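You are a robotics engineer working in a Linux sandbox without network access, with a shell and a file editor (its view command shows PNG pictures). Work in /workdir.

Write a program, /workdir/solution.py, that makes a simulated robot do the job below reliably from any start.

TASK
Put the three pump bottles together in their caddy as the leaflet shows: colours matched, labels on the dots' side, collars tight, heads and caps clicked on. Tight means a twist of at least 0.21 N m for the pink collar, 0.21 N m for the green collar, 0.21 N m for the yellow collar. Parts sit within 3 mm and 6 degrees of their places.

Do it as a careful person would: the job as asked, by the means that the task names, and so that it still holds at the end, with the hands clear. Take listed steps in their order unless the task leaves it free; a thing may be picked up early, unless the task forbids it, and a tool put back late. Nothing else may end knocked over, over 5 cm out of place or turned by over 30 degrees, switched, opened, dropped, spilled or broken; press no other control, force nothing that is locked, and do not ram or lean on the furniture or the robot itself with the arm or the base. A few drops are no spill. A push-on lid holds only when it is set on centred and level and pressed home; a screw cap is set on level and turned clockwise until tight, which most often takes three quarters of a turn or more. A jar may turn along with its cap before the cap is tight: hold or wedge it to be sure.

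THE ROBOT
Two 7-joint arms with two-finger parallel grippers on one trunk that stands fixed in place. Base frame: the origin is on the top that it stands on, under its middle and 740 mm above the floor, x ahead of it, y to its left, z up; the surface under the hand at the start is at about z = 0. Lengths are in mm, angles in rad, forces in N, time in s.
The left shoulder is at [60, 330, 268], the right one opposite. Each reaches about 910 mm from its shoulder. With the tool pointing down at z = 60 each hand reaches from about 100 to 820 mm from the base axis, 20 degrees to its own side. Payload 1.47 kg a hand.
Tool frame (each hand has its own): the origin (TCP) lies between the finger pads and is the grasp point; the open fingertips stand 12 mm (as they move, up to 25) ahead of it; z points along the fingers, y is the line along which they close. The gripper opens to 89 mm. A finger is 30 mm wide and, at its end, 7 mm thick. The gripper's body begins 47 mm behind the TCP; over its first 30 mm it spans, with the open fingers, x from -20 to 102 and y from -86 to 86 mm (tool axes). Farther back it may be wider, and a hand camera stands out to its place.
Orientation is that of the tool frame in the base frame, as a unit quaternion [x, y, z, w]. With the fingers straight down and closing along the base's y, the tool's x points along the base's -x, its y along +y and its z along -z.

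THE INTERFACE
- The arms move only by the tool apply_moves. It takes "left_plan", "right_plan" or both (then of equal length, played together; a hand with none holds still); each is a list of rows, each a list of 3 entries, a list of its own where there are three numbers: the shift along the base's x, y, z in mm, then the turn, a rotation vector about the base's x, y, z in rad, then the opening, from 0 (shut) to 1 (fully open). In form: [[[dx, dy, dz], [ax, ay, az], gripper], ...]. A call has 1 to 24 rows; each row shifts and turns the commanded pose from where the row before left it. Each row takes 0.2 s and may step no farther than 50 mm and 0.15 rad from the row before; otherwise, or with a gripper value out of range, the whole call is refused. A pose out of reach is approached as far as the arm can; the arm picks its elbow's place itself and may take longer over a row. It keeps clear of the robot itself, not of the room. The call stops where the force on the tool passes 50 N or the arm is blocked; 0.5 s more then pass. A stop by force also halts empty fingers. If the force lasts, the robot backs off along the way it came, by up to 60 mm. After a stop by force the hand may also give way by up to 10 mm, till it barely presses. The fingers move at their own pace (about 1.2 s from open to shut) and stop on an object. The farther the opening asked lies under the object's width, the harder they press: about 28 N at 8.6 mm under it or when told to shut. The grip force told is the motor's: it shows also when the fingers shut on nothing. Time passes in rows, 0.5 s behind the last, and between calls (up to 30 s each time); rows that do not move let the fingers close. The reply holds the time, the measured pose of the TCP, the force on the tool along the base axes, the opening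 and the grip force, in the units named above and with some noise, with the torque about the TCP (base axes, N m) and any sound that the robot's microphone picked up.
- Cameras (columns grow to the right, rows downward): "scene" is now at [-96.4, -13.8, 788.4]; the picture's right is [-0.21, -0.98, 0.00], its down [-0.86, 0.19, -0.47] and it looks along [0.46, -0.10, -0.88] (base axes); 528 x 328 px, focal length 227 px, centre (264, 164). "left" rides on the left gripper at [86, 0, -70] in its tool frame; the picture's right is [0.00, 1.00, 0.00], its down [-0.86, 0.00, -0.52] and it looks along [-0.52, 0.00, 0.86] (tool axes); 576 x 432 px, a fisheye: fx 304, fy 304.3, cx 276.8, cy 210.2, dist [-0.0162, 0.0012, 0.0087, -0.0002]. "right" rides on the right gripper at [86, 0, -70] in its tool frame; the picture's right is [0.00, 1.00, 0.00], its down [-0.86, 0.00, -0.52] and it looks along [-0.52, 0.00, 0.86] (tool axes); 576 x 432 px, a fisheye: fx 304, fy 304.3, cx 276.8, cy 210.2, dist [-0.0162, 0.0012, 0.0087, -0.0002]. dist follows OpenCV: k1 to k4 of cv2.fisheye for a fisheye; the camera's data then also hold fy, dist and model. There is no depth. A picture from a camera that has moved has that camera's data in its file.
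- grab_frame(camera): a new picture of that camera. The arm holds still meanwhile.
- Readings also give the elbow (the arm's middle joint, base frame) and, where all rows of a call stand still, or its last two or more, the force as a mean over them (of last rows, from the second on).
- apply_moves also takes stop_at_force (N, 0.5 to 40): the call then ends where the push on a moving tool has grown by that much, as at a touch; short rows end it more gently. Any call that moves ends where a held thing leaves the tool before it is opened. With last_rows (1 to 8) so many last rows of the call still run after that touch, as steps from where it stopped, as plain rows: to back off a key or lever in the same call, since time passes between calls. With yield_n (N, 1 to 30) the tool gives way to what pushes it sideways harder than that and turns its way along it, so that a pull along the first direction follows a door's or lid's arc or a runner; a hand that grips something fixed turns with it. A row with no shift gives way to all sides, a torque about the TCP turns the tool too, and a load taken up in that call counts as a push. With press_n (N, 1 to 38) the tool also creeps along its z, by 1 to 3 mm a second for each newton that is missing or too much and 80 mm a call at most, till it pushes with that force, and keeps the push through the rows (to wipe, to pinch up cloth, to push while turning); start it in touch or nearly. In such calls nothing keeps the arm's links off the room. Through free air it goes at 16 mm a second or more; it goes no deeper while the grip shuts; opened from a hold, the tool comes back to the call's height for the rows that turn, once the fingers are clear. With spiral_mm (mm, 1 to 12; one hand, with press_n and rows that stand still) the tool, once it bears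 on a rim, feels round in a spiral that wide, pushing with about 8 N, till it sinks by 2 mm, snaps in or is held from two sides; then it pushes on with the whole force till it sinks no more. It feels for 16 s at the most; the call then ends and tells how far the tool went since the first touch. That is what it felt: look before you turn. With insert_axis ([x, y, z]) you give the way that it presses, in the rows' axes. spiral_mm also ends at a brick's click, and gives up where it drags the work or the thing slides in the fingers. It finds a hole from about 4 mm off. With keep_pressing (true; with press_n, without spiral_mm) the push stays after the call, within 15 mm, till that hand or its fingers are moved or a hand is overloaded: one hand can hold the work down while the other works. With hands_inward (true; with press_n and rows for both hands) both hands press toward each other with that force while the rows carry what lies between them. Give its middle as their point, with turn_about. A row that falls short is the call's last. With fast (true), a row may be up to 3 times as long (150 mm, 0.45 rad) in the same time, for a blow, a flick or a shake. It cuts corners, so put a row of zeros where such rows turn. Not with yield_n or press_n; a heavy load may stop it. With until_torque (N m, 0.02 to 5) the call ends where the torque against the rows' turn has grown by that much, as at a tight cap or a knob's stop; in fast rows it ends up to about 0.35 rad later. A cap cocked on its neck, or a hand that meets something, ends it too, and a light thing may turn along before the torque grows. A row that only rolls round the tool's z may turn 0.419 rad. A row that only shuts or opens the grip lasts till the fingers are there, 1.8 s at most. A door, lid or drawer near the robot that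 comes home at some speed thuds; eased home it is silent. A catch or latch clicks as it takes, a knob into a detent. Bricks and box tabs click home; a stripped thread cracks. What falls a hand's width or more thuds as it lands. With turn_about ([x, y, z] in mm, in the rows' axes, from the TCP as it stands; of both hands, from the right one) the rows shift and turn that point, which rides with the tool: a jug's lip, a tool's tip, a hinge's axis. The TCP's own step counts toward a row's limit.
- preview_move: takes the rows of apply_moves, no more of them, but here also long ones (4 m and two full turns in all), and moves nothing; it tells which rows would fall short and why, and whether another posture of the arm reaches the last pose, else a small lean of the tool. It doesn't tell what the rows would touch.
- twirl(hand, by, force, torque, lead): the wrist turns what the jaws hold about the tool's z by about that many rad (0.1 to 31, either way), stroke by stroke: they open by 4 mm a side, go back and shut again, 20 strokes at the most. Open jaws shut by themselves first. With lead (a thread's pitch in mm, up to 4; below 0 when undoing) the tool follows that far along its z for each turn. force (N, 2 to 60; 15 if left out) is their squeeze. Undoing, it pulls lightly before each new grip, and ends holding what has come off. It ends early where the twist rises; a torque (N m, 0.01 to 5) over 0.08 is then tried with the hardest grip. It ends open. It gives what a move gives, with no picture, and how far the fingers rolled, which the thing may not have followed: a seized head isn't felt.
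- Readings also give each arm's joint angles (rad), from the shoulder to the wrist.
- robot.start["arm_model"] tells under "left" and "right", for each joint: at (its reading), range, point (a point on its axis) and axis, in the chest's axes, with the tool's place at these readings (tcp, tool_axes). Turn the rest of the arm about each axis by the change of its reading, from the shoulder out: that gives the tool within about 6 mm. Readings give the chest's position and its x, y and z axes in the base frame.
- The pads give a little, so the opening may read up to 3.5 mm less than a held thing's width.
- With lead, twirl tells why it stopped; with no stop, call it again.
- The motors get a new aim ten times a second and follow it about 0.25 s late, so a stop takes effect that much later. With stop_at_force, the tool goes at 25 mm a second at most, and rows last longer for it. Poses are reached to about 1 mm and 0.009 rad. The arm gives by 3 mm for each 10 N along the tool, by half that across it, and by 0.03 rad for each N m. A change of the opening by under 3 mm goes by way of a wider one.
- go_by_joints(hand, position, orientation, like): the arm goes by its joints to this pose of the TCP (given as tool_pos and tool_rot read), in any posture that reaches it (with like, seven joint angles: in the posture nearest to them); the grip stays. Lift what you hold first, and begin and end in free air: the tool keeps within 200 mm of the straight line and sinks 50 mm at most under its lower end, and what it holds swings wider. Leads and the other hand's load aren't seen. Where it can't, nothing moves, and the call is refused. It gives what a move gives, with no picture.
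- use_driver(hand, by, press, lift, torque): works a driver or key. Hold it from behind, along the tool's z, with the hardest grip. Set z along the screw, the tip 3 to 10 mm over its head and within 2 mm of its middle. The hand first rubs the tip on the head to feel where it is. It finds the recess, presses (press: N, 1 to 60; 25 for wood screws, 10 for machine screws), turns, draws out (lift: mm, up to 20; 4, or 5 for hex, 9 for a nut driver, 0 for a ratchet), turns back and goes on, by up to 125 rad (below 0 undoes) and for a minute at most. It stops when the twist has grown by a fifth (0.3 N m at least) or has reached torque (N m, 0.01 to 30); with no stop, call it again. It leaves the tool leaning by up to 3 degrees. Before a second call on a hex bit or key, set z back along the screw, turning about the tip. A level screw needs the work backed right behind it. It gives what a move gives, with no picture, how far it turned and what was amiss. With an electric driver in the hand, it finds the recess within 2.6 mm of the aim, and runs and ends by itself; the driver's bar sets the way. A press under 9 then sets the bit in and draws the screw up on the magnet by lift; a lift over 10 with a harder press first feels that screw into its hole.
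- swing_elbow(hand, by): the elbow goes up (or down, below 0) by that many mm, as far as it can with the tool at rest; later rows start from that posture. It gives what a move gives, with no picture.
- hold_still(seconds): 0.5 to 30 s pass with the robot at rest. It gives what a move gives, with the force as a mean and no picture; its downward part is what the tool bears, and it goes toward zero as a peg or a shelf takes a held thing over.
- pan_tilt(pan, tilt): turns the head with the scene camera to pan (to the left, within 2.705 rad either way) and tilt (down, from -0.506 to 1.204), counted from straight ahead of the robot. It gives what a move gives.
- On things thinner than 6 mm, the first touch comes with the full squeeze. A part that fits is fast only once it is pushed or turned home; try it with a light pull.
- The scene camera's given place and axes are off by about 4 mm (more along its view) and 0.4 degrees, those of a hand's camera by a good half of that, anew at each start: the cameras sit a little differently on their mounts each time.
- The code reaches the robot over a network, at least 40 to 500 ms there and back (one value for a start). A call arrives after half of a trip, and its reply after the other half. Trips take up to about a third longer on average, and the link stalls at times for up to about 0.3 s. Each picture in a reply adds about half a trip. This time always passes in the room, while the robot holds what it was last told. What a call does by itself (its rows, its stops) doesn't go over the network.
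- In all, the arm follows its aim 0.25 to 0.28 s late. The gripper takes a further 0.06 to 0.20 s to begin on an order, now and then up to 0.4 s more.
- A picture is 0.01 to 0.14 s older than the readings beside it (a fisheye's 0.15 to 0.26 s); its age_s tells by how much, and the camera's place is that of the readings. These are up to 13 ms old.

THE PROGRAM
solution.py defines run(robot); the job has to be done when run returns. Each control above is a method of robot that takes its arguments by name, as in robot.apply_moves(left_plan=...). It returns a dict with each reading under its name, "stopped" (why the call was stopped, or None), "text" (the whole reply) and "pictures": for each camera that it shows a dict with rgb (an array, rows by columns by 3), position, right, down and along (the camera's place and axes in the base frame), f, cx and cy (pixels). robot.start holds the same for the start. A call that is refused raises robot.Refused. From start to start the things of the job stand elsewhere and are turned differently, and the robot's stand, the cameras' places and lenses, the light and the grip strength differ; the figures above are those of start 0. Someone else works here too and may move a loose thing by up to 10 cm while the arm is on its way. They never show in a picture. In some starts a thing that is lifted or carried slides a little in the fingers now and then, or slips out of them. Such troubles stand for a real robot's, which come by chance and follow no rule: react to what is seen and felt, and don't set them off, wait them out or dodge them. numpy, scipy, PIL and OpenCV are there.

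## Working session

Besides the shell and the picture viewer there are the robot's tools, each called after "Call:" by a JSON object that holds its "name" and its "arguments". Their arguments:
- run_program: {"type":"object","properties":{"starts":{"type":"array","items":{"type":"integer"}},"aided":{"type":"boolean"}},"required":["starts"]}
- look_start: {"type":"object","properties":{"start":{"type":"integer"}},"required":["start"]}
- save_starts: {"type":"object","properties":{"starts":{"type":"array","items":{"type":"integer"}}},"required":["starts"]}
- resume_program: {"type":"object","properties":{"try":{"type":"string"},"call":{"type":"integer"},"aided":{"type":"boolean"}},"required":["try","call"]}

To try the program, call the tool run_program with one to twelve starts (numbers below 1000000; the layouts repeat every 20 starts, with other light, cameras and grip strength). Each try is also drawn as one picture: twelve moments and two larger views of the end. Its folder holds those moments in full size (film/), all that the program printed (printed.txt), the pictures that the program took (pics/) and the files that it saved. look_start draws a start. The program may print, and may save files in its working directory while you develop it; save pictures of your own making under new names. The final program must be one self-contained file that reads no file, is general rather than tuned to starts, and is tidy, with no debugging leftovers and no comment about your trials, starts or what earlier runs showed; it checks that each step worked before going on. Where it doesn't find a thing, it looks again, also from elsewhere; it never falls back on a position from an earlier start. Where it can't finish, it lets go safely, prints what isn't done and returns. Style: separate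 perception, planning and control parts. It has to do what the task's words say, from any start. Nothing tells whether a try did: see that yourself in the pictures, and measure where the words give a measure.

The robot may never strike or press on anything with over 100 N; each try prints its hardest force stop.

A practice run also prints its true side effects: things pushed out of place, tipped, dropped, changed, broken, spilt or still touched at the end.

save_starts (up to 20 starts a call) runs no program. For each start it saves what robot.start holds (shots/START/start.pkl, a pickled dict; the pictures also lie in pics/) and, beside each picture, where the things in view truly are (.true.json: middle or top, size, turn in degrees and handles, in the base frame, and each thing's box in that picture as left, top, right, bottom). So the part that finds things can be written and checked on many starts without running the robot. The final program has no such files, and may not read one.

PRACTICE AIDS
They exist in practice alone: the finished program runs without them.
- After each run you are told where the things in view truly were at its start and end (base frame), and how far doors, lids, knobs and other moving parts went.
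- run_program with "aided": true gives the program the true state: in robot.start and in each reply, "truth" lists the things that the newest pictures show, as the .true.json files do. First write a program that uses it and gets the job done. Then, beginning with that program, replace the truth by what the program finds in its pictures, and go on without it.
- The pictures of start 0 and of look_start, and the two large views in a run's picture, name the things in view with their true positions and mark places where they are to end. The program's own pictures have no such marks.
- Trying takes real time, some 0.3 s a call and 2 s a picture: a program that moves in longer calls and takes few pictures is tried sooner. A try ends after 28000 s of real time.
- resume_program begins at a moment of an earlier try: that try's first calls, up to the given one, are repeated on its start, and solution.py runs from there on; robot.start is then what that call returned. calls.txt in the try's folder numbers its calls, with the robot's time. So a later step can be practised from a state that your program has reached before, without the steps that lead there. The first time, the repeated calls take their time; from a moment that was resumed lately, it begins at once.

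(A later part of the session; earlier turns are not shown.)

```bash
cd /workdir; sed -n 461,900p src/c_perception.py
```

```text
            score += mark.gain * total / weight
        return score

    def label_score(self, bottle, pose, views):
        return self.mark_score(bottle, pose, views, bottle.shape.marks[:1])

    def choose_lookalike(self, thing):
        """Turns the thing to the one among its like poses that its marks speak for.

        Gives their score, and its lead over the best pose that is turned clearly otherwise.
        """
        views = self.views_of(thing, 30 if thing.kind == "bottle" else 4)
        poses = [thing.pose @ lookalike for lookalike in thing.shape.lookalikes]
        scores = [self.mark_score(thing, pose, views) + 0.4 * (pose[2, 2] > 0.5) for pose in poses]
        thing.pose = poses[np.argmax(scores)]
        rivals = [score for score, pose in zip(scores, poses) if np.trace(pose[:3, :3].T @ thing.pose[:3, :3]) < 2.2]
        return max(scores), max(scores) - max(rivals, default=-1.0)

    def resting_heights(self, thing, place, rotation):
        """The heights at which the part's lowest point may be; an upright pump can only hang."""
        if thing.kind == "pump" and rotation[2, 2] > 0.95:
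            return [RACK_HEIGHT + thing.shape.vertices[:, 2].min()]
        return self.supports(place) if place[2] < RACK_HEIGHT else []

    def resting_prior(self, thing, lean=0.27, gap=4.5):
        """The prior for a part that stands or lies flat on a surface, if it is within that lean and gap over one."""
        shape, rotation = thing.shape, thing.pose[:3, :3]
        up = rotation[2]
        lying_round = thing.kind != "bottle" and abs(up[2]) < 0.7
        flat = unit(up * [1, 1, 0]) if lying_round else np.round(up / abs(up).max() * 0.51)
        correction = np.cross(rotation @ flat, Z)
        if norm(correction) > lean:
            return None
        pose = turned(thing.pose, correction, thing.middle)
        solid_vertices = shape.blocks[0].corners if thing.kind == "head" else shape.vertices
        bottom = to_outer(pose, solid_vertices)[:, 2].min()
        rise = min((height - bottom for height in self.resting_heights(thing, thing.middle, rotation)),
                   key=abs, default=math.inf)
        if not -gap < rise < 3 * gap:
            return None
        along = unit(pose[:3, 2] * [1, 1, 0]) if lying_round else X
        axes = np.column_stack([along, np.cross(Z, along), Z])
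        return Prior(shifted(pose, Z * rise), axes, [15, 15, 0.1, 0.3 if lying_round else 0.002, 0.002, 0.3])

    def refine(self, part, reaches=(5, 3, 2)):
        """Fits a loose part to the pictures that show it."""
        views = self.views_of(part)
        sway = 0.01 if part.kind == "pump" and tilt_of(part.pose) < 0.1 else 0.3
        self.fit([(part, views, loose_prior(part.pose, angle=sway))], reaches)
        marks, lead = self.choose_lookalike(part)
        self.fit([(part, views, loose_prior(part.pose, angle=sway))], (2, 2))
        sunk = min(self.supports(part.middle)) - to_outer(part.pose, part.shape.vertices)[:, 2].min()
        quality, prior = self.quality(part, views) - 0.04 * max(sunk - 2, 0), self.resting_prior(part)
        fits = [Fit(quality + 0.05 * marks, quality, lead, part.pose)]
        if prior and views:
            sight = sum(unit(view.eye - part.middle) for view in views)
            rise = part.at(prior.anchor).middle[2] - part.middle[2]
            part.pose = shifted(prior.anchor, sight * [1, 1, 0] * rise / sight[2])
            self.fit([(part, views, prior)], (3, 2, 2))
            quality = self.quality(part, views)
            fits.append(Fit(quality + 0.05 * marks + 0.08, quality, lead, part.pose))
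        best = max(fits, key=lambda fit: fit.merit)
        part.pose = best.pose
        return best

    # -- Finding things

    def evidence(self, thing, views, trust=True):
        """For each view, where it shows the thing's colour and how much each pixel counts.

        With trust, the other things are taken to be where they were last seen.
        """
        known = [other for other in self.things([thing]) if trust and other.kind not in ("leaflet", "post")]
        twins = [other for other in known if other.colour == thing.colour]
        big = [other.solid for other in self.things() if other.kind in ("leaflet", "post")]
        triples = []
        for view in views:
            values = np.clip(view.layer(thing.colour) / thing.shape.tint * 3 - 0.9, 0, 1)
            weights = view.free_pixels(Solid.union([view.robot_solid, *big])) * ~view.cover(twins)
            triples.append((view, values, weights * np.where(view.cover(known), 0.3 + 0.7 * values, 1)))
        return triples

    def candidate_places(self, thing, evidence, near):
        """The places at which the pictures agree most on a patch of the thing's colour and size."""
        heights = [{"bottle": 25, "cap": 25, "pump": RACK_HEIGHT + 8}.get(thing.kind, 11)]
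        if near is not None:
            heights += [CADDY_HEIGHT + 10] + [8] * (thing.kind == "pump")
        radius = {"bottle": 22, "cap": 17, "collar": 13}.get(thing.kind, 7) / 4
        found = []
        for height in heights:
            grid = self.table_grid(4, height)
            votes = vote(evidence, grid)
            scores = ndimage.gaussian_filter(votes, radius / 2)
            scores -= 0.6 * ndimage.gaussian_filter(votes, radius * 1.8)
            if near is not None:
                scores *= 1 / (1 + (norm((grid - near)[..., :2]) / 400) ** 2)
            found += [(scores[index], grid[index]) for index in peaks(scores, 3, 9)]
        found.sort(key=lambda entry: -entry[0])
        return [place for score, place in found[:3] if score > max(0.08, 0.5 * found[0][0])]

    def find(self, part, near=None):
        """Searches the pictures that still hold for the part, and gives the best fit."""
        fits = [NO_FIT if part.pose is None else self.refine(part)]
        views = [view for view in self.views if view.number >= part.since]
        evidence = self.evidence(part, views)
        matches = []
        for place in self.candidate_places(part, evidence, near):
            shown = [triple for triple in evidence if triple[0].project(place)[1]]
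            matches += match_template(shown, part, place,
                                      lambda rotation: self.resting_heights(part, place, rotation))
        matches.sort(key=lambda match: -match[0])
        for score, pose in matches[:7]:
            if score > 0.75 * matches[0][0]:
                part.pose = pose
                fits.append(self.refine(part, (6, 4, 3, 2)))
        best = max(fits, key=lambda fit: fit.merit)
        if best.pose is not None and best.quality < 0.6 and (part.kind != "pump" or tilt_of(best.pose) > 0.1):
            for twist in np.vstack([np.eye(3), -np.eye(3)]) * [0.2, 0.2, 0.4]:
                part.pose = best.pose @ turned(np.eye(4), twist, part.shape.middle)
                fits.append(self.refine(part, (9, 7, 5, 4, 3, 2)))
            best = max(fits, key=lambda fit: fit.merit)
        part.pose = best.pose if best.quality > FAIR_FIT else None
        return best

    def learn_table_colour(self):
        grid = self.table_grid(12, 0).reshape(-1, 3)
        for camera in self.cameras.values():
            logs = []
            for view in (view for view in self.views if view.camera is camera):
                pixels, seen = view.project(grid)
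                seen &= view.robot_solid.first_hit(view.eye, grid) > 1
                logs.append(np.log(view.colours(pixels[None])[0][seen] + 1.0))
            logs = np.vstack(logs)
            camera.balance(np.exp(np.median(logs - logs[:, 1:2], 0) + np.median(logs[:, 1])))

    def find_table(self):
        """Finds the table's edges, which also tell where the walls are."""
        grid = lattice(np.arange(-260, 860, 4), np.arange(-1060, 860, 4), [0])[:, :, 0]
        evidence = [(view, view.layer("luma"), view.free_pixels(view.robot_solid)) for view in self.views]
        luma = vote(evidence, grid, 0.01)
        corner = grid[0, 0, :2].copy()
        for axis, cells in enumerate((TABLE_SIZE // 4).astype(int)):
            slopes = ndimage.gaussian_filter1d(luma, 1, axis, order=1)
            steps = abs(np.clip(slopes, -0.08, 0.08).mean(1 - axis))
            corner[axis] += 4 * np.argmax(steps[:-cells] + steps[cells:])
        self.table = np.array([corner, corner + TABLE_SIZE])

    def find_leaflet(self):
        """Finds the leaning sheet from its print: the plane that holds most of the raised features."""
        points = triangulate_features(self.views)
        points = points[(points[:, 2] > 25) & (points[:, 2] < 275) & (abs(points[:, 0] - 550) < 250)]
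        feet = points - points[:, 2:] * LEAFLET_SHEET[:3, 2] / LEAFLET_SHEET[2, 2]
        best, best_angle = feet[:0], 0.0
        for angle in np.arange(-0.3, 0.3, 0.01):
            depths = feet @ level(angle)
            for depth in np.arange(300, 700, 3):
                if (abs(depths - depth) < 5).sum() > len(best):
                    best, best_angle = feet[abs(depths - depth) < 5], angle
        if len(best) >= 15:
            axes = turn(Z * best_angle)
            depths, sides = (best @ axes)[:, :2].T
            sides = max((sides[(sides >= start) & (sides < start + 420)] for start in sides), key=len)
            middle = [np.median(depths), (sides.min() + sides.max()) / 2, 0]
            self.leaflet.pose = make_pose(axes @ middle, axes)
            views = self.views_of(self.leaflet, 10)
            play = max(210 - np.ptp(sides) / 2, 4)
            poses = [self.leaflet.pose @ make_pose(Y * side) for side in np.arange(-play, play, 2)]
            self.leaflet.pose = max(poses, key=lambda pose: self.quality(self.leaflet.at(pose), views))

    def caddy_guesses(self, views):
        """Poses of the caddy at which the pictures show the rims of three pockets."""
        evidence = []
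        for view in views:
            luma = view.layer("luma")
            detail = np.clip(luma - cv2.GaussianBlur(luma, (0, 0), 6), -0.2, 0.2)
            evidence.append((view, detail, view.free_pixels(view.robot_solid)))
        grid = self.table_grid(2.5, CADDY_HEIGHT, 60)
        relief = vote(evidence, grid, 1.5).astype(np.float32)
        span = np.arange(-44, 45) * 2.5
        pockets = Solid.of(self.caddy.shape.contours[1:])
        scores = []
        for angle in circle(72)[:36]:
            flat = lattice(span, span, [CADDY_HEIGHT]).reshape(-1, 3) @ turn(Z * angle)
            inside = Solid(pockets.frames, pockets.halves + Z * 50, pockets.radii).distance(flat)
            kernel = (np.sign(inside) * (abs(inside) < 6)).reshape(len(span), -1)
            scores.append(cv2.filter2D(relief, -1, kernel - (kernel != 0) * kernel.sum() / abs(kernel).sum()))
        return [make_pose(grid[row, column] * [1, 1, 0], turn(Z * circle(72)[index]))
                for index, row, column in peaks(np.array(scores), 3, 9)]

    def find_caddy(self):
        """Finds the empty caddy, whichever way round; gives the quality."""
        caddy, results = self.caddy, []
        for caddy.pose in self.caddy_guesses(self.views):
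            views = self.views_of(caddy, 8)
            self.fit([(caddy, views, upright_prior(caddy.pose))], (6, 4, 3))
            results.append((self.quality(caddy, views), caddy.pose))
        quality, caddy.pose = max(results, key=lambda result: result[0])
        return quality

    def dots_score(self, pose):
        """How strongly the pictures show the three dots where this pose of the caddy puts them."""
        score = 0.0
        for colour, x in POCKETS.items():
            dot = to_outer(pose, [[x, -38, 20]])
            others = Solid.union(part.solid for part in self.things([self.caddy]))
            total, weight = 0.0, 0.1
            for view in self.views_of(self.caddy, 20):
                pixels, seen = view.project(dot)
                facing = -pose[:3, 1] @ unit(view.eye - dot[0]) - 0.2
                if seen[0] and facing > 0 and Solid.union([others, view.robot_solid]).first_hit(view.eye, dot) > 1:
                    total += facing * (min(view.layer(colour, view.colours(pixels[None]))[0, 0], 0.3) - 0.1)
                    weight += facing
            score += total / weight
        return score

    def orient_caddy(self):
        """Turns the caddy's frame so that the dots face its -y; gives the lead over the other way."""
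        poses = [self.caddy.pose, self.caddy.pose @ make_pose(rotation=turn(Z * math.pi))]
        scores = [self.dots_score(pose) for pose in poses]
        self.caddy.pose = poses[np.argmax(scores)]
        return abs(scores[0] - scores[1])

    def find_boards(self):
        self.boards = []
        wood = Thing("board", "wood")
        grid = self.table_grid(5, BOARD_HEIGHT)
        votes = vote(self.evidence(wood, self.views), grid)
        scores = ndimage.uniform_filter(votes, 49, mode="constant")
        for index in peaks(scores, 2, 60):
            if scores[index] > 0.35:
                board = Thing("board", "wood", make_pose(grid[index] * [1, 1, 0]))
                self.fit([(board, self.views_of(board, 8), upright_prior(board.pose))], (14, 10, 7, 5, 3, 2))
                self.boards.append(board)

    def find_rack(self):
        """The rack is where the pumps hang in a row; two of them are enough to tell."""
        fits = [self.find(self.parts["pump", colour]) for colour in COLOURS]
        feet = [fit.pose[:3, 3] * [1, 1, 0] for fit in fits if fit.quality > NO_MATCH]
        options = []
        for first, second in itertools.permutations(feet, 2):
            for pitches in (1, 2):
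                if abs(norm(second - first) - pitches * RACK_PITCH) < 7:
                    pose = make_pose(first + (second - first) / pitches, turn(Z * (heading(second - first) + TAU / 4)))
                    rack = self.rack.at(pose)
                    filled = (norm(np.array(feet) - pose[:3, 3]) < RACK_PITCH + 7).sum()
                    options.append((filled + pitches / 20 + self.quality(rack, self.views_of(rack)), pose))
        self.rack.pose = max(options, key=lambda option: option[0], default=(0, None))[1]

    def find_furniture(self):
        """Finds everything but the loose parts; gives the first thing that is missing, if any."""
        if len({view.camera for view in self.views}) < len(self.cameras):
            return self.caddy
        self.learn_table_colour()
        self.find_table()
        if self.find_caddy() > NO_MATCH:
            self.calibrate()
        if self.quality(self.caddy, self.views_of(self.caddy, 8)) < FAIR_FIT:
            return self.caddy
        self.find_table()
        self.find_leaflet()
        self.find_boards()
        self.find_rack()
        return next((thing for thing in (self.rack, self.leaflet) if thing.pose is None), None)

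    def find_parts(self):
        """Finds the loose parts, the big ones first so that they are not mistaken for the small."""
        for kind in ("bottle", "pump", "cap", "collar", "head"):
            for colour in COLOURS:
                part = self.parts[kind, colour]
                if not part.seated:
                    self.find(part, part.last_place)

    def calibrate(self):
        """Learns how the cameras sit on their mounts from the caddy and the parts that rest flat."""
        jobs = [(self.caddy, self.views_of(self.caddy, 24), upright_prior(self.caddy.pose))]
        for part in self.parts.values():
            prior = part.pose is not None and part.kind in ("bottle", "collar") and self.resting_prior(part, 0.02, 1.0)
            if prior:
                jobs.append((part, self.views_of(part, 10), prior))
        self.fit(jobs, (5, 3, 2, 2), calibrate=True)

    # -- Keeping up with changes

    def still_there(self, part, first):
        """Whether the pictures from that number on show the part where it is believed to be.

        None if they do not tell.
        """
        trial = part.at(part.pose)
        trial.since = first
        views = self.views_of(trial)
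        if sum(edges.expected for edges in self.edges(trial, views, 2)) < 25:
            return None
        self.refine(trial, (7, 5, 3, 2))
        quality = self.quality(trial, views)
        if quality > FAIR_FIT:
            return all(norm(np.cross(trial.middle - part.middle, unit(view.eye - part.middle))) < 4 for view in views)
        return None if quality > NO_MATCH else False

    def update(self, part, first):
        """Fits the part anew, forgetting the pictures before that number if it has moved since."""
        if part.pose is not None:
            part.last_place = part.middle
            if self.still_there(part, first) is False:
                part.since = max(part.since, first)
        return self.find(part, part.last_place)

    def update_neighbours(self, part, place, first):
        """Looks in the newest pictures for other parts near a place that are not where they were."""
        for other in self.loose_parts():
            if other is not part and norm((other.middle - place)[:2]) < 260 and self.still_there(other, first) is False:
                trial = other.at(None)
                trial.since = first
                if self.find(trial, other.middle).quality > GOOD_FIT and norm(trial.middle - other.middle) < 130:
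                    other.pose, other.since = trial.pose, first

    def seated_parts(self, kinds=STEPS, colours=COLOURS):
        return [part for part in self.parts.values() if part.seated and part.kind in kinds and part.colour in colours]

    def follow(self, things, riders, views, reaches=(5, 3, 2), play=1.5, least=NO_MATCH):
        """Shifts and turns upright things as one, with their riders, till they fit the pictures.

        Tells whether one of them then has more than the least quality; if none has, nothing moves.
        """
        poses = [thing.pose for thing in things + riders]
        pivot, stiffness, total = things[0].middle, np.diag(np.array([play, play, 0.3]) ** -2), np.zeros(3)
        for reach in reaches:
            rows = [(edge_slopes(edges, pivot)[:, [0, 1, 5]], edges.offsets, edge_weights(edges, thing))
                    for thing in things for edges in self.edges(thing, views, reach)]
            step = robust_step(*map(np.concatenate, zip(*rows)), stiffness, -total, 0.5 + reach / 2)
            total += step
            for thing in things + riders:
                thing.pose = shifted(turned(thing.pose, Z * step[2], pivot), step * [1, 1, 0])
        if any(self.quality(thing, views) > least for thing in things):
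            return True
        for thing, pose in zip(things + riders, poses):
            thing.pose = pose
        return False

    def follow_set(self, views):
        """Fits the caddy together with its bottles; tells whether the pictures show them."""
        things, riders = [self.caddy] + self.seated_parts(STEPS[:1]), self.seated_parts(STEPS[1:])
        return any(self.follow(things, riders, views, reaches, 15.0, FAIR_FIT)
                   for reaches in ((5, 3, 2), (14, 10, 7, 5, 3, 2)))

    def follow_base(self, part, views):
        """Fits what the part goes onto, within its play in the set; tells whether that is in its place."""
        if part.kind == "bottle":
            self.follow([self.caddy], self.seated_parts(), views, least=FAIR_FIT)
            return True
        bottle, *stack = self.seated_parts(colours=[part.colour])
        in_place = self.follow([bottle], stack, views)
        if part.kind == "head":
            self.follow(stack[:1], [], views, least=FAIR_FIT)
        return in_place

    def is_raised(self, bottle, views, lift):
        """Whether the pictures show a seated bottle well above its seat, by up to the lift, rather than in it."""
        rises = np.arange(6, lift + 3)
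        raised = max(self.quality(bottle.at(shifted(bottle.pose, Z * rise)), views) for rise in rises)
        return raised > self.quality(bottle, views) + 0.1

    def place_set(self, pose):
        """Puts the caddy there, with the parts that it holds in their seats."""
        self.caddy.pose = pose
        for part in self.seated_parts():
            part.pose = self.seat(part)

    def find_set(self, first):
        """Finds the caddy anew by its pockets or its bottles, in the pictures from that number on."""
        caddy, old = self.caddy, self.caddy.pose
        caddy.since = first
        views = [view for view in self.views if view.number >= first]
        guesses = [pose if pose[:3, 0] @ old[:3, 0] > 0 else pose @ make_pose(rotation=turn(Z * math.pi))
                   for pose in self.caddy_guesses(views)]
        places = [(POCKETS[bottle.colour], place * [1, 1, 0]) for bottle in self.seated_parts(STEPS[:1])
                  for place in self.candidate_places(bottle, self.evidence(bottle, views, False), bottle.middle)]
        for (x, place), (next_x, next_place) in itertools.combinations(places, 2):
            if next_x > x and abs(norm(next_place - place) - (next_x - x)) < 15:
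                along = unit(next_place - place)
                guesses.append(make_pose(place - x * along, turn(Z * heading(along))))
        results = [(NO_MATCH, old)]
        for guess in [old] + guesses:
            self.place_set(guess)
            nearest = self.views_of(caddy, 8)
            if nearest and self.follow_set(nearest):
                things = [caddy] + self.seated_parts(STEPS[:1])
                results.append((np.mean([self.quality(thing, nearest) for thing in things]), caddy.pose))
        self.place_set(max(results, key=lambda result: result[0])[1])

    def rests_in_seat(self, part):
        """Whether a part that needs no fastening is already where it belongs."""
        shift, rotation = difference(part.pose, self.seat(part))
        angle = tilt_of(part.pose) if part.kind == "pump" else norm(rotation)
        return part.kind in ("bottle", "pump") and norm(shift) < 3 and angle < 0.09

    def seat_offset(self, part, views):
        """The part's Offset from its seat, or None if the pictures do not show it there."""
        seat = self.seat(part)
        trial = part.at(seat)
        spin = 0.15 if part.kind == "head" else 0.01
        self.fit([(trial, views, Prior(seat, np.eye(3), [0.4, 0.4, 6, 0.03, 0.03, spin]))], (12, 8, 5, 3, 2, 2))
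        if self.quality(trial, views) < FAIR_FIT:
            return None
        shift, rotation = difference(trial.pose, seat)
        return Offset(shift[2], norm(rotation[:2]), rotation[2])

    def fit_hold(self, part, tool, hold, view, spin):
        """The part's pose in the tool frame, where it may have slid or have turned about its axis by about spin.

        One camera tells distance poorly, so the part is taken to have stayed put unless the picture speaks against it.
        A long part may also have slid so far that it dangles by its end.
        """
        anchor = tool @ hold
        along = anchor[:3, 2] if abs(hold[1, 2]) < 0.5 else tool[:3, 2]
        axes = np.column_stack([np.cross(tool[:3, 1], along), tool[:3, 1], along])
        slant = norm(np.cross(along, tool[:3, 2]))

        def attempt(slide, across, lengthwise, swing, reaches, dangle=0.0):
            trial = part.at(turned(shifted(anchor, along * slide), tool[:3, 1] * dangle, to_outer(tool, Z * 15)))
            self.fit([(trial, [view], Prior(trial.pose, axes, [across, 0.3, lengthwise, 0.006, swing, spin]))], reaches)
            return self.quality(trial, [view]), trial

        firm_quality, firm = attempt(0, 0.8, 0.25, 0.01, (5, 3, 2))
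        play = (0.2 if part.kind == "pump" else 1.0) + 5 * slant
        swing = 0.02 + 0.2 * slant * (part.kind not in ("collar", "head"))
        fits = [attempt(0, play, 6, swing, (20, 14, 9, 6, 4, 3, 2))]
        fits += [attempt(slide, play, 2, swing, (4, 3, 2)) for slide in (-9, -6, -3, 0, 3, 6, 9)]
        free_quality, free = max(fits, key=lambda fit: fit[0])
        if part.kind in ("bottle", "cap") and max(firm_quality, free_quality) < GOOD_FIT:
            down = -math.copysign(1, along @ (Z - tool[:3, 2]))
            fits = [attempt(down * slide, 4, 4, 0.15, (10, 7, 4, 3, 2), dangle)
                    for slide in (14, 22, 30) for dangle in np.arange(-0.75, 0.8, 0.25)]
            quality, dangling = max(fits, key=lambda fit: fit[0])
            if quality > max(firm_quality, free_quality) + 0.15:
                return inverse(tool) @ dangling.pose
        slid = free_quality > firm_quality + 0.15 or norm(firm.middle - part.at(anchor).middle) > 1.8
        return inverse(tool) @ (free if slid else firm).pose
```

```bash
cd /workdir; cat src/e_control.py
```

```text
# ======================================================================================
# Control
# ======================================================================================

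class Setback(Exception):
    """A step did not work. It may work when it is tried again."""


class SetInDoubt(Setback):
    """A setback that may mean that the caddy is not where it is believed to be."""


class Rig:
    """The robot's two arms with their cameras, and its latest readings."""

    MAX_ROWS = 24
    MAX_SWING = 1.1

    def __init__(self, robot, scene):
        self.robot, self.scene, self.reading = robot, scene, robot.start
        chest = make_pose(self.reading["chest position"], np.array(self.reading["chest axes"]).T)
        self.arms = {hand: Kinematics(robot.start["arm_model"][hand], chest) for hand in HANDS}
        self.openings = dict.fromkeys(HANDS, FULL_OPENING)
        self.biases = dict.fromkeys(HANDS, np.zeros(3))
        self.snapped = False

    def call(self, control, **arguments):
        """Runs one of the robot's controls; gives the reason why it stopped early, if it did."""
        try:
            self.reading = getattr(self.robot, control)(**arguments)
        except self.robot.Refused as refusal:
            raise Setback(f"{control} was refused: {refusal}") from refusal
        self.snapped |= "snap" in str(self.reading.get("heard"))
        if any("out of reach" in name for name in self.reading):
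            raise Setback("the arm fell short")
        return self.reading.get("stopped")

    def tool(self, hand):
        """The tool's pose, in line with the places that its camera's pictures give."""
        return make_pose(self.reading[f"{hand}_tool_pos"] + self.biases[hand],
                         Rotation.from_quat(self.reading[f"{hand}_tool_rot"]).as_matrix())

    def joints(self, hand):
        return np.array(self.reading[f"{hand}_joint angles"])

    def width(self, hand):
        return self.reading[f"{hand}_grip_width"]

    def steps(self, hand, steps, **options):
        """Plays (shift, turn) steps; gives the reason for a stop."""
        opening = self.openings[hand] / FULL_OPENING
        rows = [[shift.tolist(), rotation.tolist(), opening] for shift, rotation in steps]
        for start in range(0, len(rows), self.MAX_ROWS):
            stopped = self.call("apply_moves", **{f"{hand}_plan": rows[start:start + self.MAX_ROWS]}, **options)
            if stopped:
                return stopped
        return None

    def rest(self, hand, rows=1, **options):
        return self.steps(hand, np.zeros((rows, 2, 3)), **options)

    def grip(self, hand, opening):
        self.openings[hand] = float(min(opening, FULL_OPENING))
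        self.rest(hand)

    def move(self, hand, poses, **options):
        """Goes through the poses in free air."""
        if not poses:
            return
        poses = [self.tool(hand)] + sweep(self.tool(hand), poses[0]) + list(poses[1:])
        stopped = self.steps(hand, map(difference, poses[1:], poses), **options)
        if stopped or norm(self.tool(hand)[:3, 3] - poses[-1][:3, 3]) > 15:
            raise Setback(f"the {hand} hand did not arrive ({stopped})")

    def descend(self, hand, poses, body, floor):
        """Goes through the poses; slowly and by feel from where the body stays lower than the floor."""
        high = [index for index, pose in enumerate(poses, 1) if to_outer(pose, body.probes)[:, 2].min() >= floor - 1]
        self.move(hand, poses[:max(high, default=0)])
        clear = self.tool(hand)
        try:
            self.move(hand, poses[max(high, default=0):], stop_at_force=10.0)
        except Setback:
            self.move(hand, [clear])
            raise

    def settle(self, hand, goal, tolerance=0.4):
        """Corrects the last millimetres, as far as the joints' friction lets it."""
        for attempt in range(6):
            shift, rotation = difference(goal, self.tool(hand))
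            if norm(shift * [1, 1, 0.5]) < tolerance * (1 + attempt / 8) and norm(rotation) < 0.012:
                return
            self.move(hand, [shifted(goal, shift * (-0.25 if attempt else 0))] * 2)

    def feel(self, hand, goal, force, stride=5.0):
        """Goes straight towards the goal; tells whether that much force stopped the hand."""
        shift, rotation = difference(goal, self.tool(hand))
        count = math.ceil(max(norm(shift) / stride, norm(rotation) / TURN_STRIDE, 1e-6))
        return bool(self.steps(hand, [(shift / count, rotation / count)] * count, stop_at_force=force))

    def jump(self, hand, pose):
        """Goes by the joints to a pose high over the table, in the arm's natural posture; far ones in stages."""
        arm = self.arms[hand]
        end = arm.natural(pose)
        if end is None:
            raise Setback("the arm has no posture for it")
        swing = heading(pose[:3, 3] - arm.base) - heading(self.tool(hand)[:3, 3] - arm.base)
        postures = np.linspace(self.joints(hand), end, int(abs(swing) / self.MAX_SWING) + 2)[1:]
        for joints, stage in zip(postures, [arm.forward(joints)[0] for joints in postures[:-1]] + [pose]):
            stopped = self.call("go_by_joints", hand=hand, position=stage[:3, 3].tolist(), like=joints.tolist(),
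                                orientation=Rotation.from_matrix(stage[:3, :3]).as_quat().tolist())
            if stopped:
                raise Setback(f"the {hand} hand did not arrive ({stopped})")

    def photo(self, hand):
        """Adds a picture from the hand's camera to the scene."""
        self.rest(hand)
        picture = self.robot.grab_frame(camera=hand)["pictures"][hand]
        solids = []
        for each in HANDS:
            blocks = finger_blocks(self.width(each)) + (HAND_BODY + HAND_CAMERA) * (each != hand)
            solids += [Solid.of(blocks).at(self.tool(each)), Solid.of(self.arms[each].blocks(self.joints(each)))]
        view = self.scene.add_view(hand, picture, Solid.union(solids))
        self.biases[hand] = (view.told_pose @ inverse(CAMERA_MOUNT))[:3, 3] - self.reading[f"{hand}_tool_pos"]
        return view


class Load:
    """A part in a hand: the grasp as it is believed to be now, and how and from where the part was taken."""

    def __init__(self, hand, part, grasp, origin):
        self.hand, self.part, self.grasp, self.origin = hand, part, grasp, origin
        self.first_hold = grasp.hold

    def tool_for(self, pose):
        return pose @ inverse(self.grasp.hold)

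    @property
    def body(self):
        return Body(self.grasp.width, self.part, self.grasp.hold)

    @property
    def slide(self):
        return norm(self.part.at(self.grasp.hold).middle - self.part.at(self.first_hold).middle)


# How a part goes into its seat: the heights above it at which it is centred before it meets an opening,
# the height under which it has gone in, the height and the force that end the descent, its play in the
# opening, and how far it may have slid in the fingers.
Mating = namedtuple("Mating", "gates inside end force play slide")
MATINGS = {"bottle": Mating((33,), 10.0, -2.0, 6.0, 1.2, 14.0),
           "pump": Mating((100, 31), 7.0, -2.0, 4.0, 2.0, 14.0),
           "collar": Mating((46, 18), 12.4, 7.4, 5.0, 1.0, 4.5),
           "head": Mating((10.5,), 9.5, 4.5, 4.0, 0.7, 4.5),
           "cap": Mating((61, 29), 3.7, -1.3, 6.0, 1.0, 14.0)}
PRESS_FORCES = {"head": 12.0, "cap": 15.0}
COLLAR_TORQUE, COLLAR_PITCH = 0.3, 3.0


class Hands:
    """Looking, picking, carrying and fitting, by one hand at a time while the other is parked."""

    def __init__(self, rig, scene, planner):
        self.rig, self.scene, self.planner = rig, scene, planner
        self.load = None

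    # -- With the hand empty

    def rise(self, hand):
        """Brings the hand up to where the arm can swing freely."""
        rig, space, tool = self.rig, self.planner.workspace(hand), self.rig.tool(hand)
        entry = space.entry(tool)
        if norm(entry[:3, 3] - tool[:3, 3]) < 35 and tool_tilt(tool) < 0.2:
            return
        route = space.route(rig.joints(hand), tool, entry, Body(rig.width(hand)))
        if route is not None:
            rig.move(hand, route.poses)
            return
        back = backed_off(tool, 30 * (tool[2, 3] < 150))
        up = shifted(back, Z * max(230 - back[2, 3], 0))
        rig.move(hand, sweep(tool, back) + sweep(back, up) + sweep(up, entry), stop_at_force=15.0)

    def park(self, hand):
        park = self.planner.parks[hand]
        if not self.planner.alike(self.rig.tool(hand), park):
            self.rise(hand)
            self.rig.jump(hand, park)

    def travel(self, hand, goal, opening=FULL_OPENING):
        """Brings the hand to the goal in the posture that the planner counts on."""
        self.park(other_hand(hand))
        rig, space, body = self.rig, self.planner.workspace(hand), Body(opening)
        planned = space.route_from_entry(goal, body)
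        route = space.route(rig.joints(hand), rig.tool(hand), goal, Body(max(opening, rig.width(hand))))
        if planned and (route is None or len(route.poses) > 30 or abs(route.joints - planned.joints).max() > 0.3):
            self.rise(hand)
            rig.jump(hand, space.entry(goal))
            route = planned
        if route is None:
            raise Setback("there is no clear way")
        rig.openings[hand] = opening
        rig.descend(hand, route.poses, body, space.floor)

    def look(self, place, distances, heading_cost=None, lowest=0.0, hands=None):
        """Takes pictures of a place from those horizontal distances, and gives them."""
        views = []
        for hand in hands or self.planner.hands_for(place):
            cost = heading_cost or towards(heading(self.rig.tool(hand)[:3, 1]) - math.pi / 2, 0.3)
            for poses in itertools.islice(self.planner.looks(hand, place, distances, cost, lowest), 3):
                with contextlib.suppress(Setback):
                    for pose in poses:
                        self.travel(hand, pose)
                        views.append(self.rig.photo(hand))
                    return views
        return views

    def take(self, hand, part, grasp):
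        """Goes from over the part down round it, and shuts the fingers."""
        rig = self.rig
        tool = part.pose @ inverse(grasp.hold)
        hover = backed_off(tool, standoff(part, grasp))
        rig.settle(hand, hover, 1.5)
        if rig.feel(hand, backed_off(tool, 2.5), 7.0):
            rig.move(hand, [hover])
            raise Setback("the fingers met something on the way to it")
        rig.settle(hand, tool, 0.9)
        rig.grip(hand, 0)
        width = rig.width(hand)
        nozzle_between = part.kind == "head" and grasp.attitude is not None
        if not -3.5 < width - grasp.width < (7.5 if nozzle_between else 2):
            rig.grip(hand, grasp.opening)
            rig.move(hand, [hover])
            raise Setback(f"the fingers shut to {width} mm")
        tool = rig.tool(hand)
        grasp = grasp._replace(hold=clamped(inverse(tool) @ part.pose, part), width=width)
        self.load = Load(hand, part, grasp, tool @ grasp.hold)

    def pick(self, hand, part, grasp):
        """Takes hold of the part after a last look at it, and lifts it."""
        scene, planned = self.scene, part.pose
        self.travel(hand, backed_off(planned @ inverse(grasp.hold), standoff(part, grasp)), grasp.opening)
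        if scene.still_there(part, self.rig.photo(hand).number) is False:
            scene.lose(part, part.middle)
            raise Setback("it is no longer where it was")
        grasp = self.planner.adjusted(grasp, planned, scene.refine(part).pose, part.kind)
        if grasp is None:
            raise Setback("it lies otherwise than it seemed")
        self.take(hand, part, grasp)
        lifted = shifted(self.rig.tool(hand), Z * lift_height(part))
        scene.lose(part, part.middle)
        self.carry([lifted])
        if grasp.attitude is None:
            self.check_hold(spin=0.15 if part.kind == "head" else 0.01)

    # -- With a load

    @contextlib.contextmanager
    def holding(self):
        """Makes sure, after a move, that the part is still between the fingers."""
        load, rig = self.load, self.rig
        try:
            yield load.hand
        finally:
            if rig.width(load.hand) < load.grasp.width - 3:
                rig.rest(load.hand, 3)
            if rig.width(load.hand) < 3:
                self.scene.lose(load.part, load.part.at(rig.tool(load.hand) @ load.grasp.hold).middle)
                self.load = None
                rig.grip(load.hand, load.grasp.width + 10)
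                raise Setback("it slipped out of the fingers")
            if rig.width(load.hand) < load.grasp.width - 3:
                load.grasp = load.grasp._replace(width=rig.width(load.hand))
                raise Setback("it has shifted in the fingers")

    def carry(self, poses, floor=0.0):
        with self.holding() as hand:
            self.rig.descend(hand, poses, self.load.body, floor)

    def feel(self, goal, force, stride=5.0):
        with self.holding() as hand:
            return self.rig.feel(hand, goal, force, stride)

    def look_past_load(self, spin=0.01):
        """Takes a picture, reads from it how the part sits in the hand, and gives it."""
        load = self.load
        with self.holding() as hand:
            view = self.rig.photo(hand)
        tool = self.rig.tool(hand)
        load.grasp = load.grasp._replace(hold=self.scene.fit_hold(load.part, tool, load.grasp.hold, view, spin))
        view.robot_solid = Solid.union([view.robot_solid, load.part.at(tool @ load.grasp.hold).solid])
        return view

    def check_hold(self, spin=0.01):
        """Makes sure by a picture that the part is held well enough to go into its seat, and gives the picture."""
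        view = self.look_past_load(spin)
        if self.load.slide > MATINGS[self.load.part.kind].slide:
            raise Setback("it has slid too far in the fingers")
        return view

    def deliver(self):
        """Carries the part to over its seat or a free spot; gives the pose that it is to get there."""
        hand = self.load.hand
        delivery = self.planner.onward(self.load, self.rig.joints(hand), self.rig.tool(hand))
        if delivery is None:
            raise Setback("there is no clear way to carry it")
        self.carry(delivery.route.poses, self.planner.workspace(hand).floor)
        return delivery.goal

    def let_go(self):
        """Opens the fingers and draws the hand back."""
        load, rig = self.load, self.rig
        tool = rig.tool(load.hand)
        rig.grip(load.hand, max(load.grasp.width + 10, load.grasp.opening))
        self.load = None
        self.scene.moved(load.part, tool @ load.grasp.hold)
        rig.move(load.hand, [backed_off(tool, standoff(load.part, load.grasp))])

    def set_down(self, goal):
        """Lowers the part from over the goal till it rests, and lets go."""
        load = self.load
        self.look_past_load()
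        tool = load.tool_for(goal)
        self.carry([shifted(tool, Z * self.height_over(tool))])
        if not self.feel(shifted(tool, Z * 4), 4.0):
            self.feel(shifted(tool, Z * -6), 3.0, 1.5)
        self.let_go()

    def put_back(self):
        """Returns the part to where it was taken from, or else to a free spot."""
        load, rig, space = self.load, self.rig, self.planner.workspace(self.load.hand)
        over = shifted(load.tool_for(load.origin), Z * lift_height(load.part.at(load.origin)))
        route = space.route(rig.joints(load.hand), rig.tool(load.hand), over, load.body)
        if route is None:
            load.grasp = load.grasp._replace(attitude=rig.tool(load.hand)[:3, :3])
            self.set_down(self.deliver())
        else:
            self.carry(route.poses, space.floor)
            self.set_down(load.origin)

    def put_down_here(self):
        """Lowers the part by feel onto whatever is under it, and lets go."""
        tool = self.rig.tool(self.load.hand)
        self.feel(shifted(tool, -Z * to_outer(tool, self.load.body.probes)[:, 2].min()), 4.0)
        self.let_go()

    # -- Putting together

    def aim(self, goal):
        """Measures the seat and the part in the hand together; gives the tool's pose at the seat."""
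        load, rig = self.load, self.rig
        over = rig.tool(load.hand)
        views = [self.check_hold()]
        beyond = self.planner.overhead_pose(load, rig.joints(load.hand), over)
        if beyond is not None:
            self.carry(beyond + beyond[-1:])
            views = [self.check_hold()]
            self.carry(beyond[-2::-1] + [over])
            views.append(self.check_hold())
        if not self.scene.follow_set(views):
            raise SetInDoubt("the caddy is no longer where it was")
        if not self.scene.follow_base(load.part, views):
            raise SetInDoubt("its bottle is not in its place")
        seat = self.scene.seat(load.part)
        if load.part.kind not in ("bottle", "head"):
            seat[:3, :3] = goal[:3, :3]
        return load.tool_for(seat)

    def height_over(self, tool):
        return self.rig.tool(self.load.hand)[2, 3] - tool[2, 3]

    def insertions(self, tool):
        """Lowers the part towards its seat, then again a little to each side.

        Yields the tool's pose at the seat each time that the part has got past the rims.
        """
        load = self.load
        mating = MATINGS[load.part.kind]
        height = self.height_over(tool)
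        ahead = heading(tool[:3, 1]) - math.pi / 2
        self.carry([shifted(tool, Z * height)])
        for offset in [np.zeros(3)] + [1.3 * mating.play * level(ahead + way * TAU / 4) for way in (0, 2, 1, 3)]:
            aim = shifted(tool, offset)
            for gate in (gate for gate in mating.gates if gate < height):
                if self.feel(shifted(aim, Z * gate), mating.force):
                    break
                with self.holding() as hand:
                    self.rig.settle(hand, shifted(aim, Z * gate), mating.play / 2)
            else:
                self.feel(shifted(aim, Z * mating.end), mating.force, 1.0 if mating.gates[-1] < 20 else 2.5)
            if self.rig.snapped or self.height_over(tool) < mating.inside:
                yield aim
            height = self.height_over(tool)
            height = min([gate for gate in mating.gates if gate > height], default=height + 3) + 0.1
            self.carry([shifted(aim, Z * height)])

    def press_home(self, tool):
        """Pushes a head or a cap down till it clicks and on to its stop, then eases off; tells whether it clicked."""
        rig, hand = self.rig, self.load.hand
        strain = np.zeros(3)  # how far the commanded place lies beyond the tool's

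        def push(depth, force):
            goal = shifted(tool, Z * -depth)
            return np.zeros(3) if self.feel(goal, force, 1.0) else strain + difference(goal, rig.tool(hand))[0]

        for share in (1, 1, 1.3, 1.7):
            if not rig.snapped:
                force = share * PRESS_FORCES[self.load.part.kind]
                strain = push(force / 3, force)
        if rig.snapped and norm(strain) < 8:
            strain = push(3.5, 7.0)
        rig.steps(hand, [(-0.8 * strain, np.zeros(3))])
        return rig.snapped

    def screw_on(self, tool):
        """Turns the collar down its thread till the twist is well over what counts as tight.

        A collar that jams at once or never gets tight is undone again. Tells whether it is tight.
        """
        rig, hand = self.rig, self.load.hand
        rig.rest(hand, 4, press_n=6.0)
        rolled = 0.0
        for _ in range(4):
            stopped = rig.call("twirl", hand=hand, by=2 * TAU, force=15.0, torque=COLLAR_TORQUE, lead=COLLAR_PITCH)
            rolled += rig.reading["fingers rolled"]
            if "torque asked for" in str(stopped):
                if rolled > 1.5 * TAU:
                    return True
                break
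            rig.feel(hand, make_pose(tool[:3, 3] + Z * 2.5, rig.tool(hand)[:3, :3]), 5.0)
        rig.call("twirl", hand=hand, by=-min(rolled + TAU, 4 * TAU), force=40.0, lead=-COLLAR_PITCH)
        rig.grip(hand, 0)
        return False

    def fasten(self, tool):
        kind = self.load.part.kind
        return self.screw_on(tool) if kind == "collar" else kind not in PRESS_FORCES or self.press_home(tool)

    def is_stuck(self, tool):
        """Lifts the part a little. If the bottle comes along, sets both down again and tells so."""
        part = self.load.part
        if part.kind in ("bottle", "pump"):
            return False
        lift = max(self.height_over(tool), 20)
        self.carry([shifted(tool, Z * lift)])
        if not self.scene.is_raised(self.scene.parts["bottle", part.colour], [self.look_past_load()], lift):
            return False
        self.feel(shifted(tool, Z * -3), 8.0, 2.5)
        return True

    def fit(self):
        """Puts the part in the hand into its seat and lets go; tells whether it was felt to get fast."""
        goal = self.deliver()
        height = self.rig.tool(self.load.hand)[2, 3]
        self.rig.snapped = False
        for _ in range(2):
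            tool = self.aim(goal)
            fast = any(self.fasten(aim) for aim in self.insertions(tool))
            if fast or self.is_stuck(tool):
                with contextlib.suppress(Setback):
                    self.let_go()
                return fast
            self.carry([shifted(tool, Z * (height - tool[2, 3]))])
        raise SetInDoubt("it does not go on")

    def turn_head(self, hand, head, grasp, angle):
        """Turns a head on its pump about the vertical."""
        self.travel(hand, backed_off(head.pose @ inverse(grasp.hold), standoff(head, grasp)), grasp.opening)
        self.take(hand, head, grasp)
        count = math.ceil(abs(angle) / 0.05)
        try:
            self.rig.steps(hand, [(np.zeros(3), Z * angle / count)] * count, until_torque=0.15)
        finally:
            self.let_go()
```

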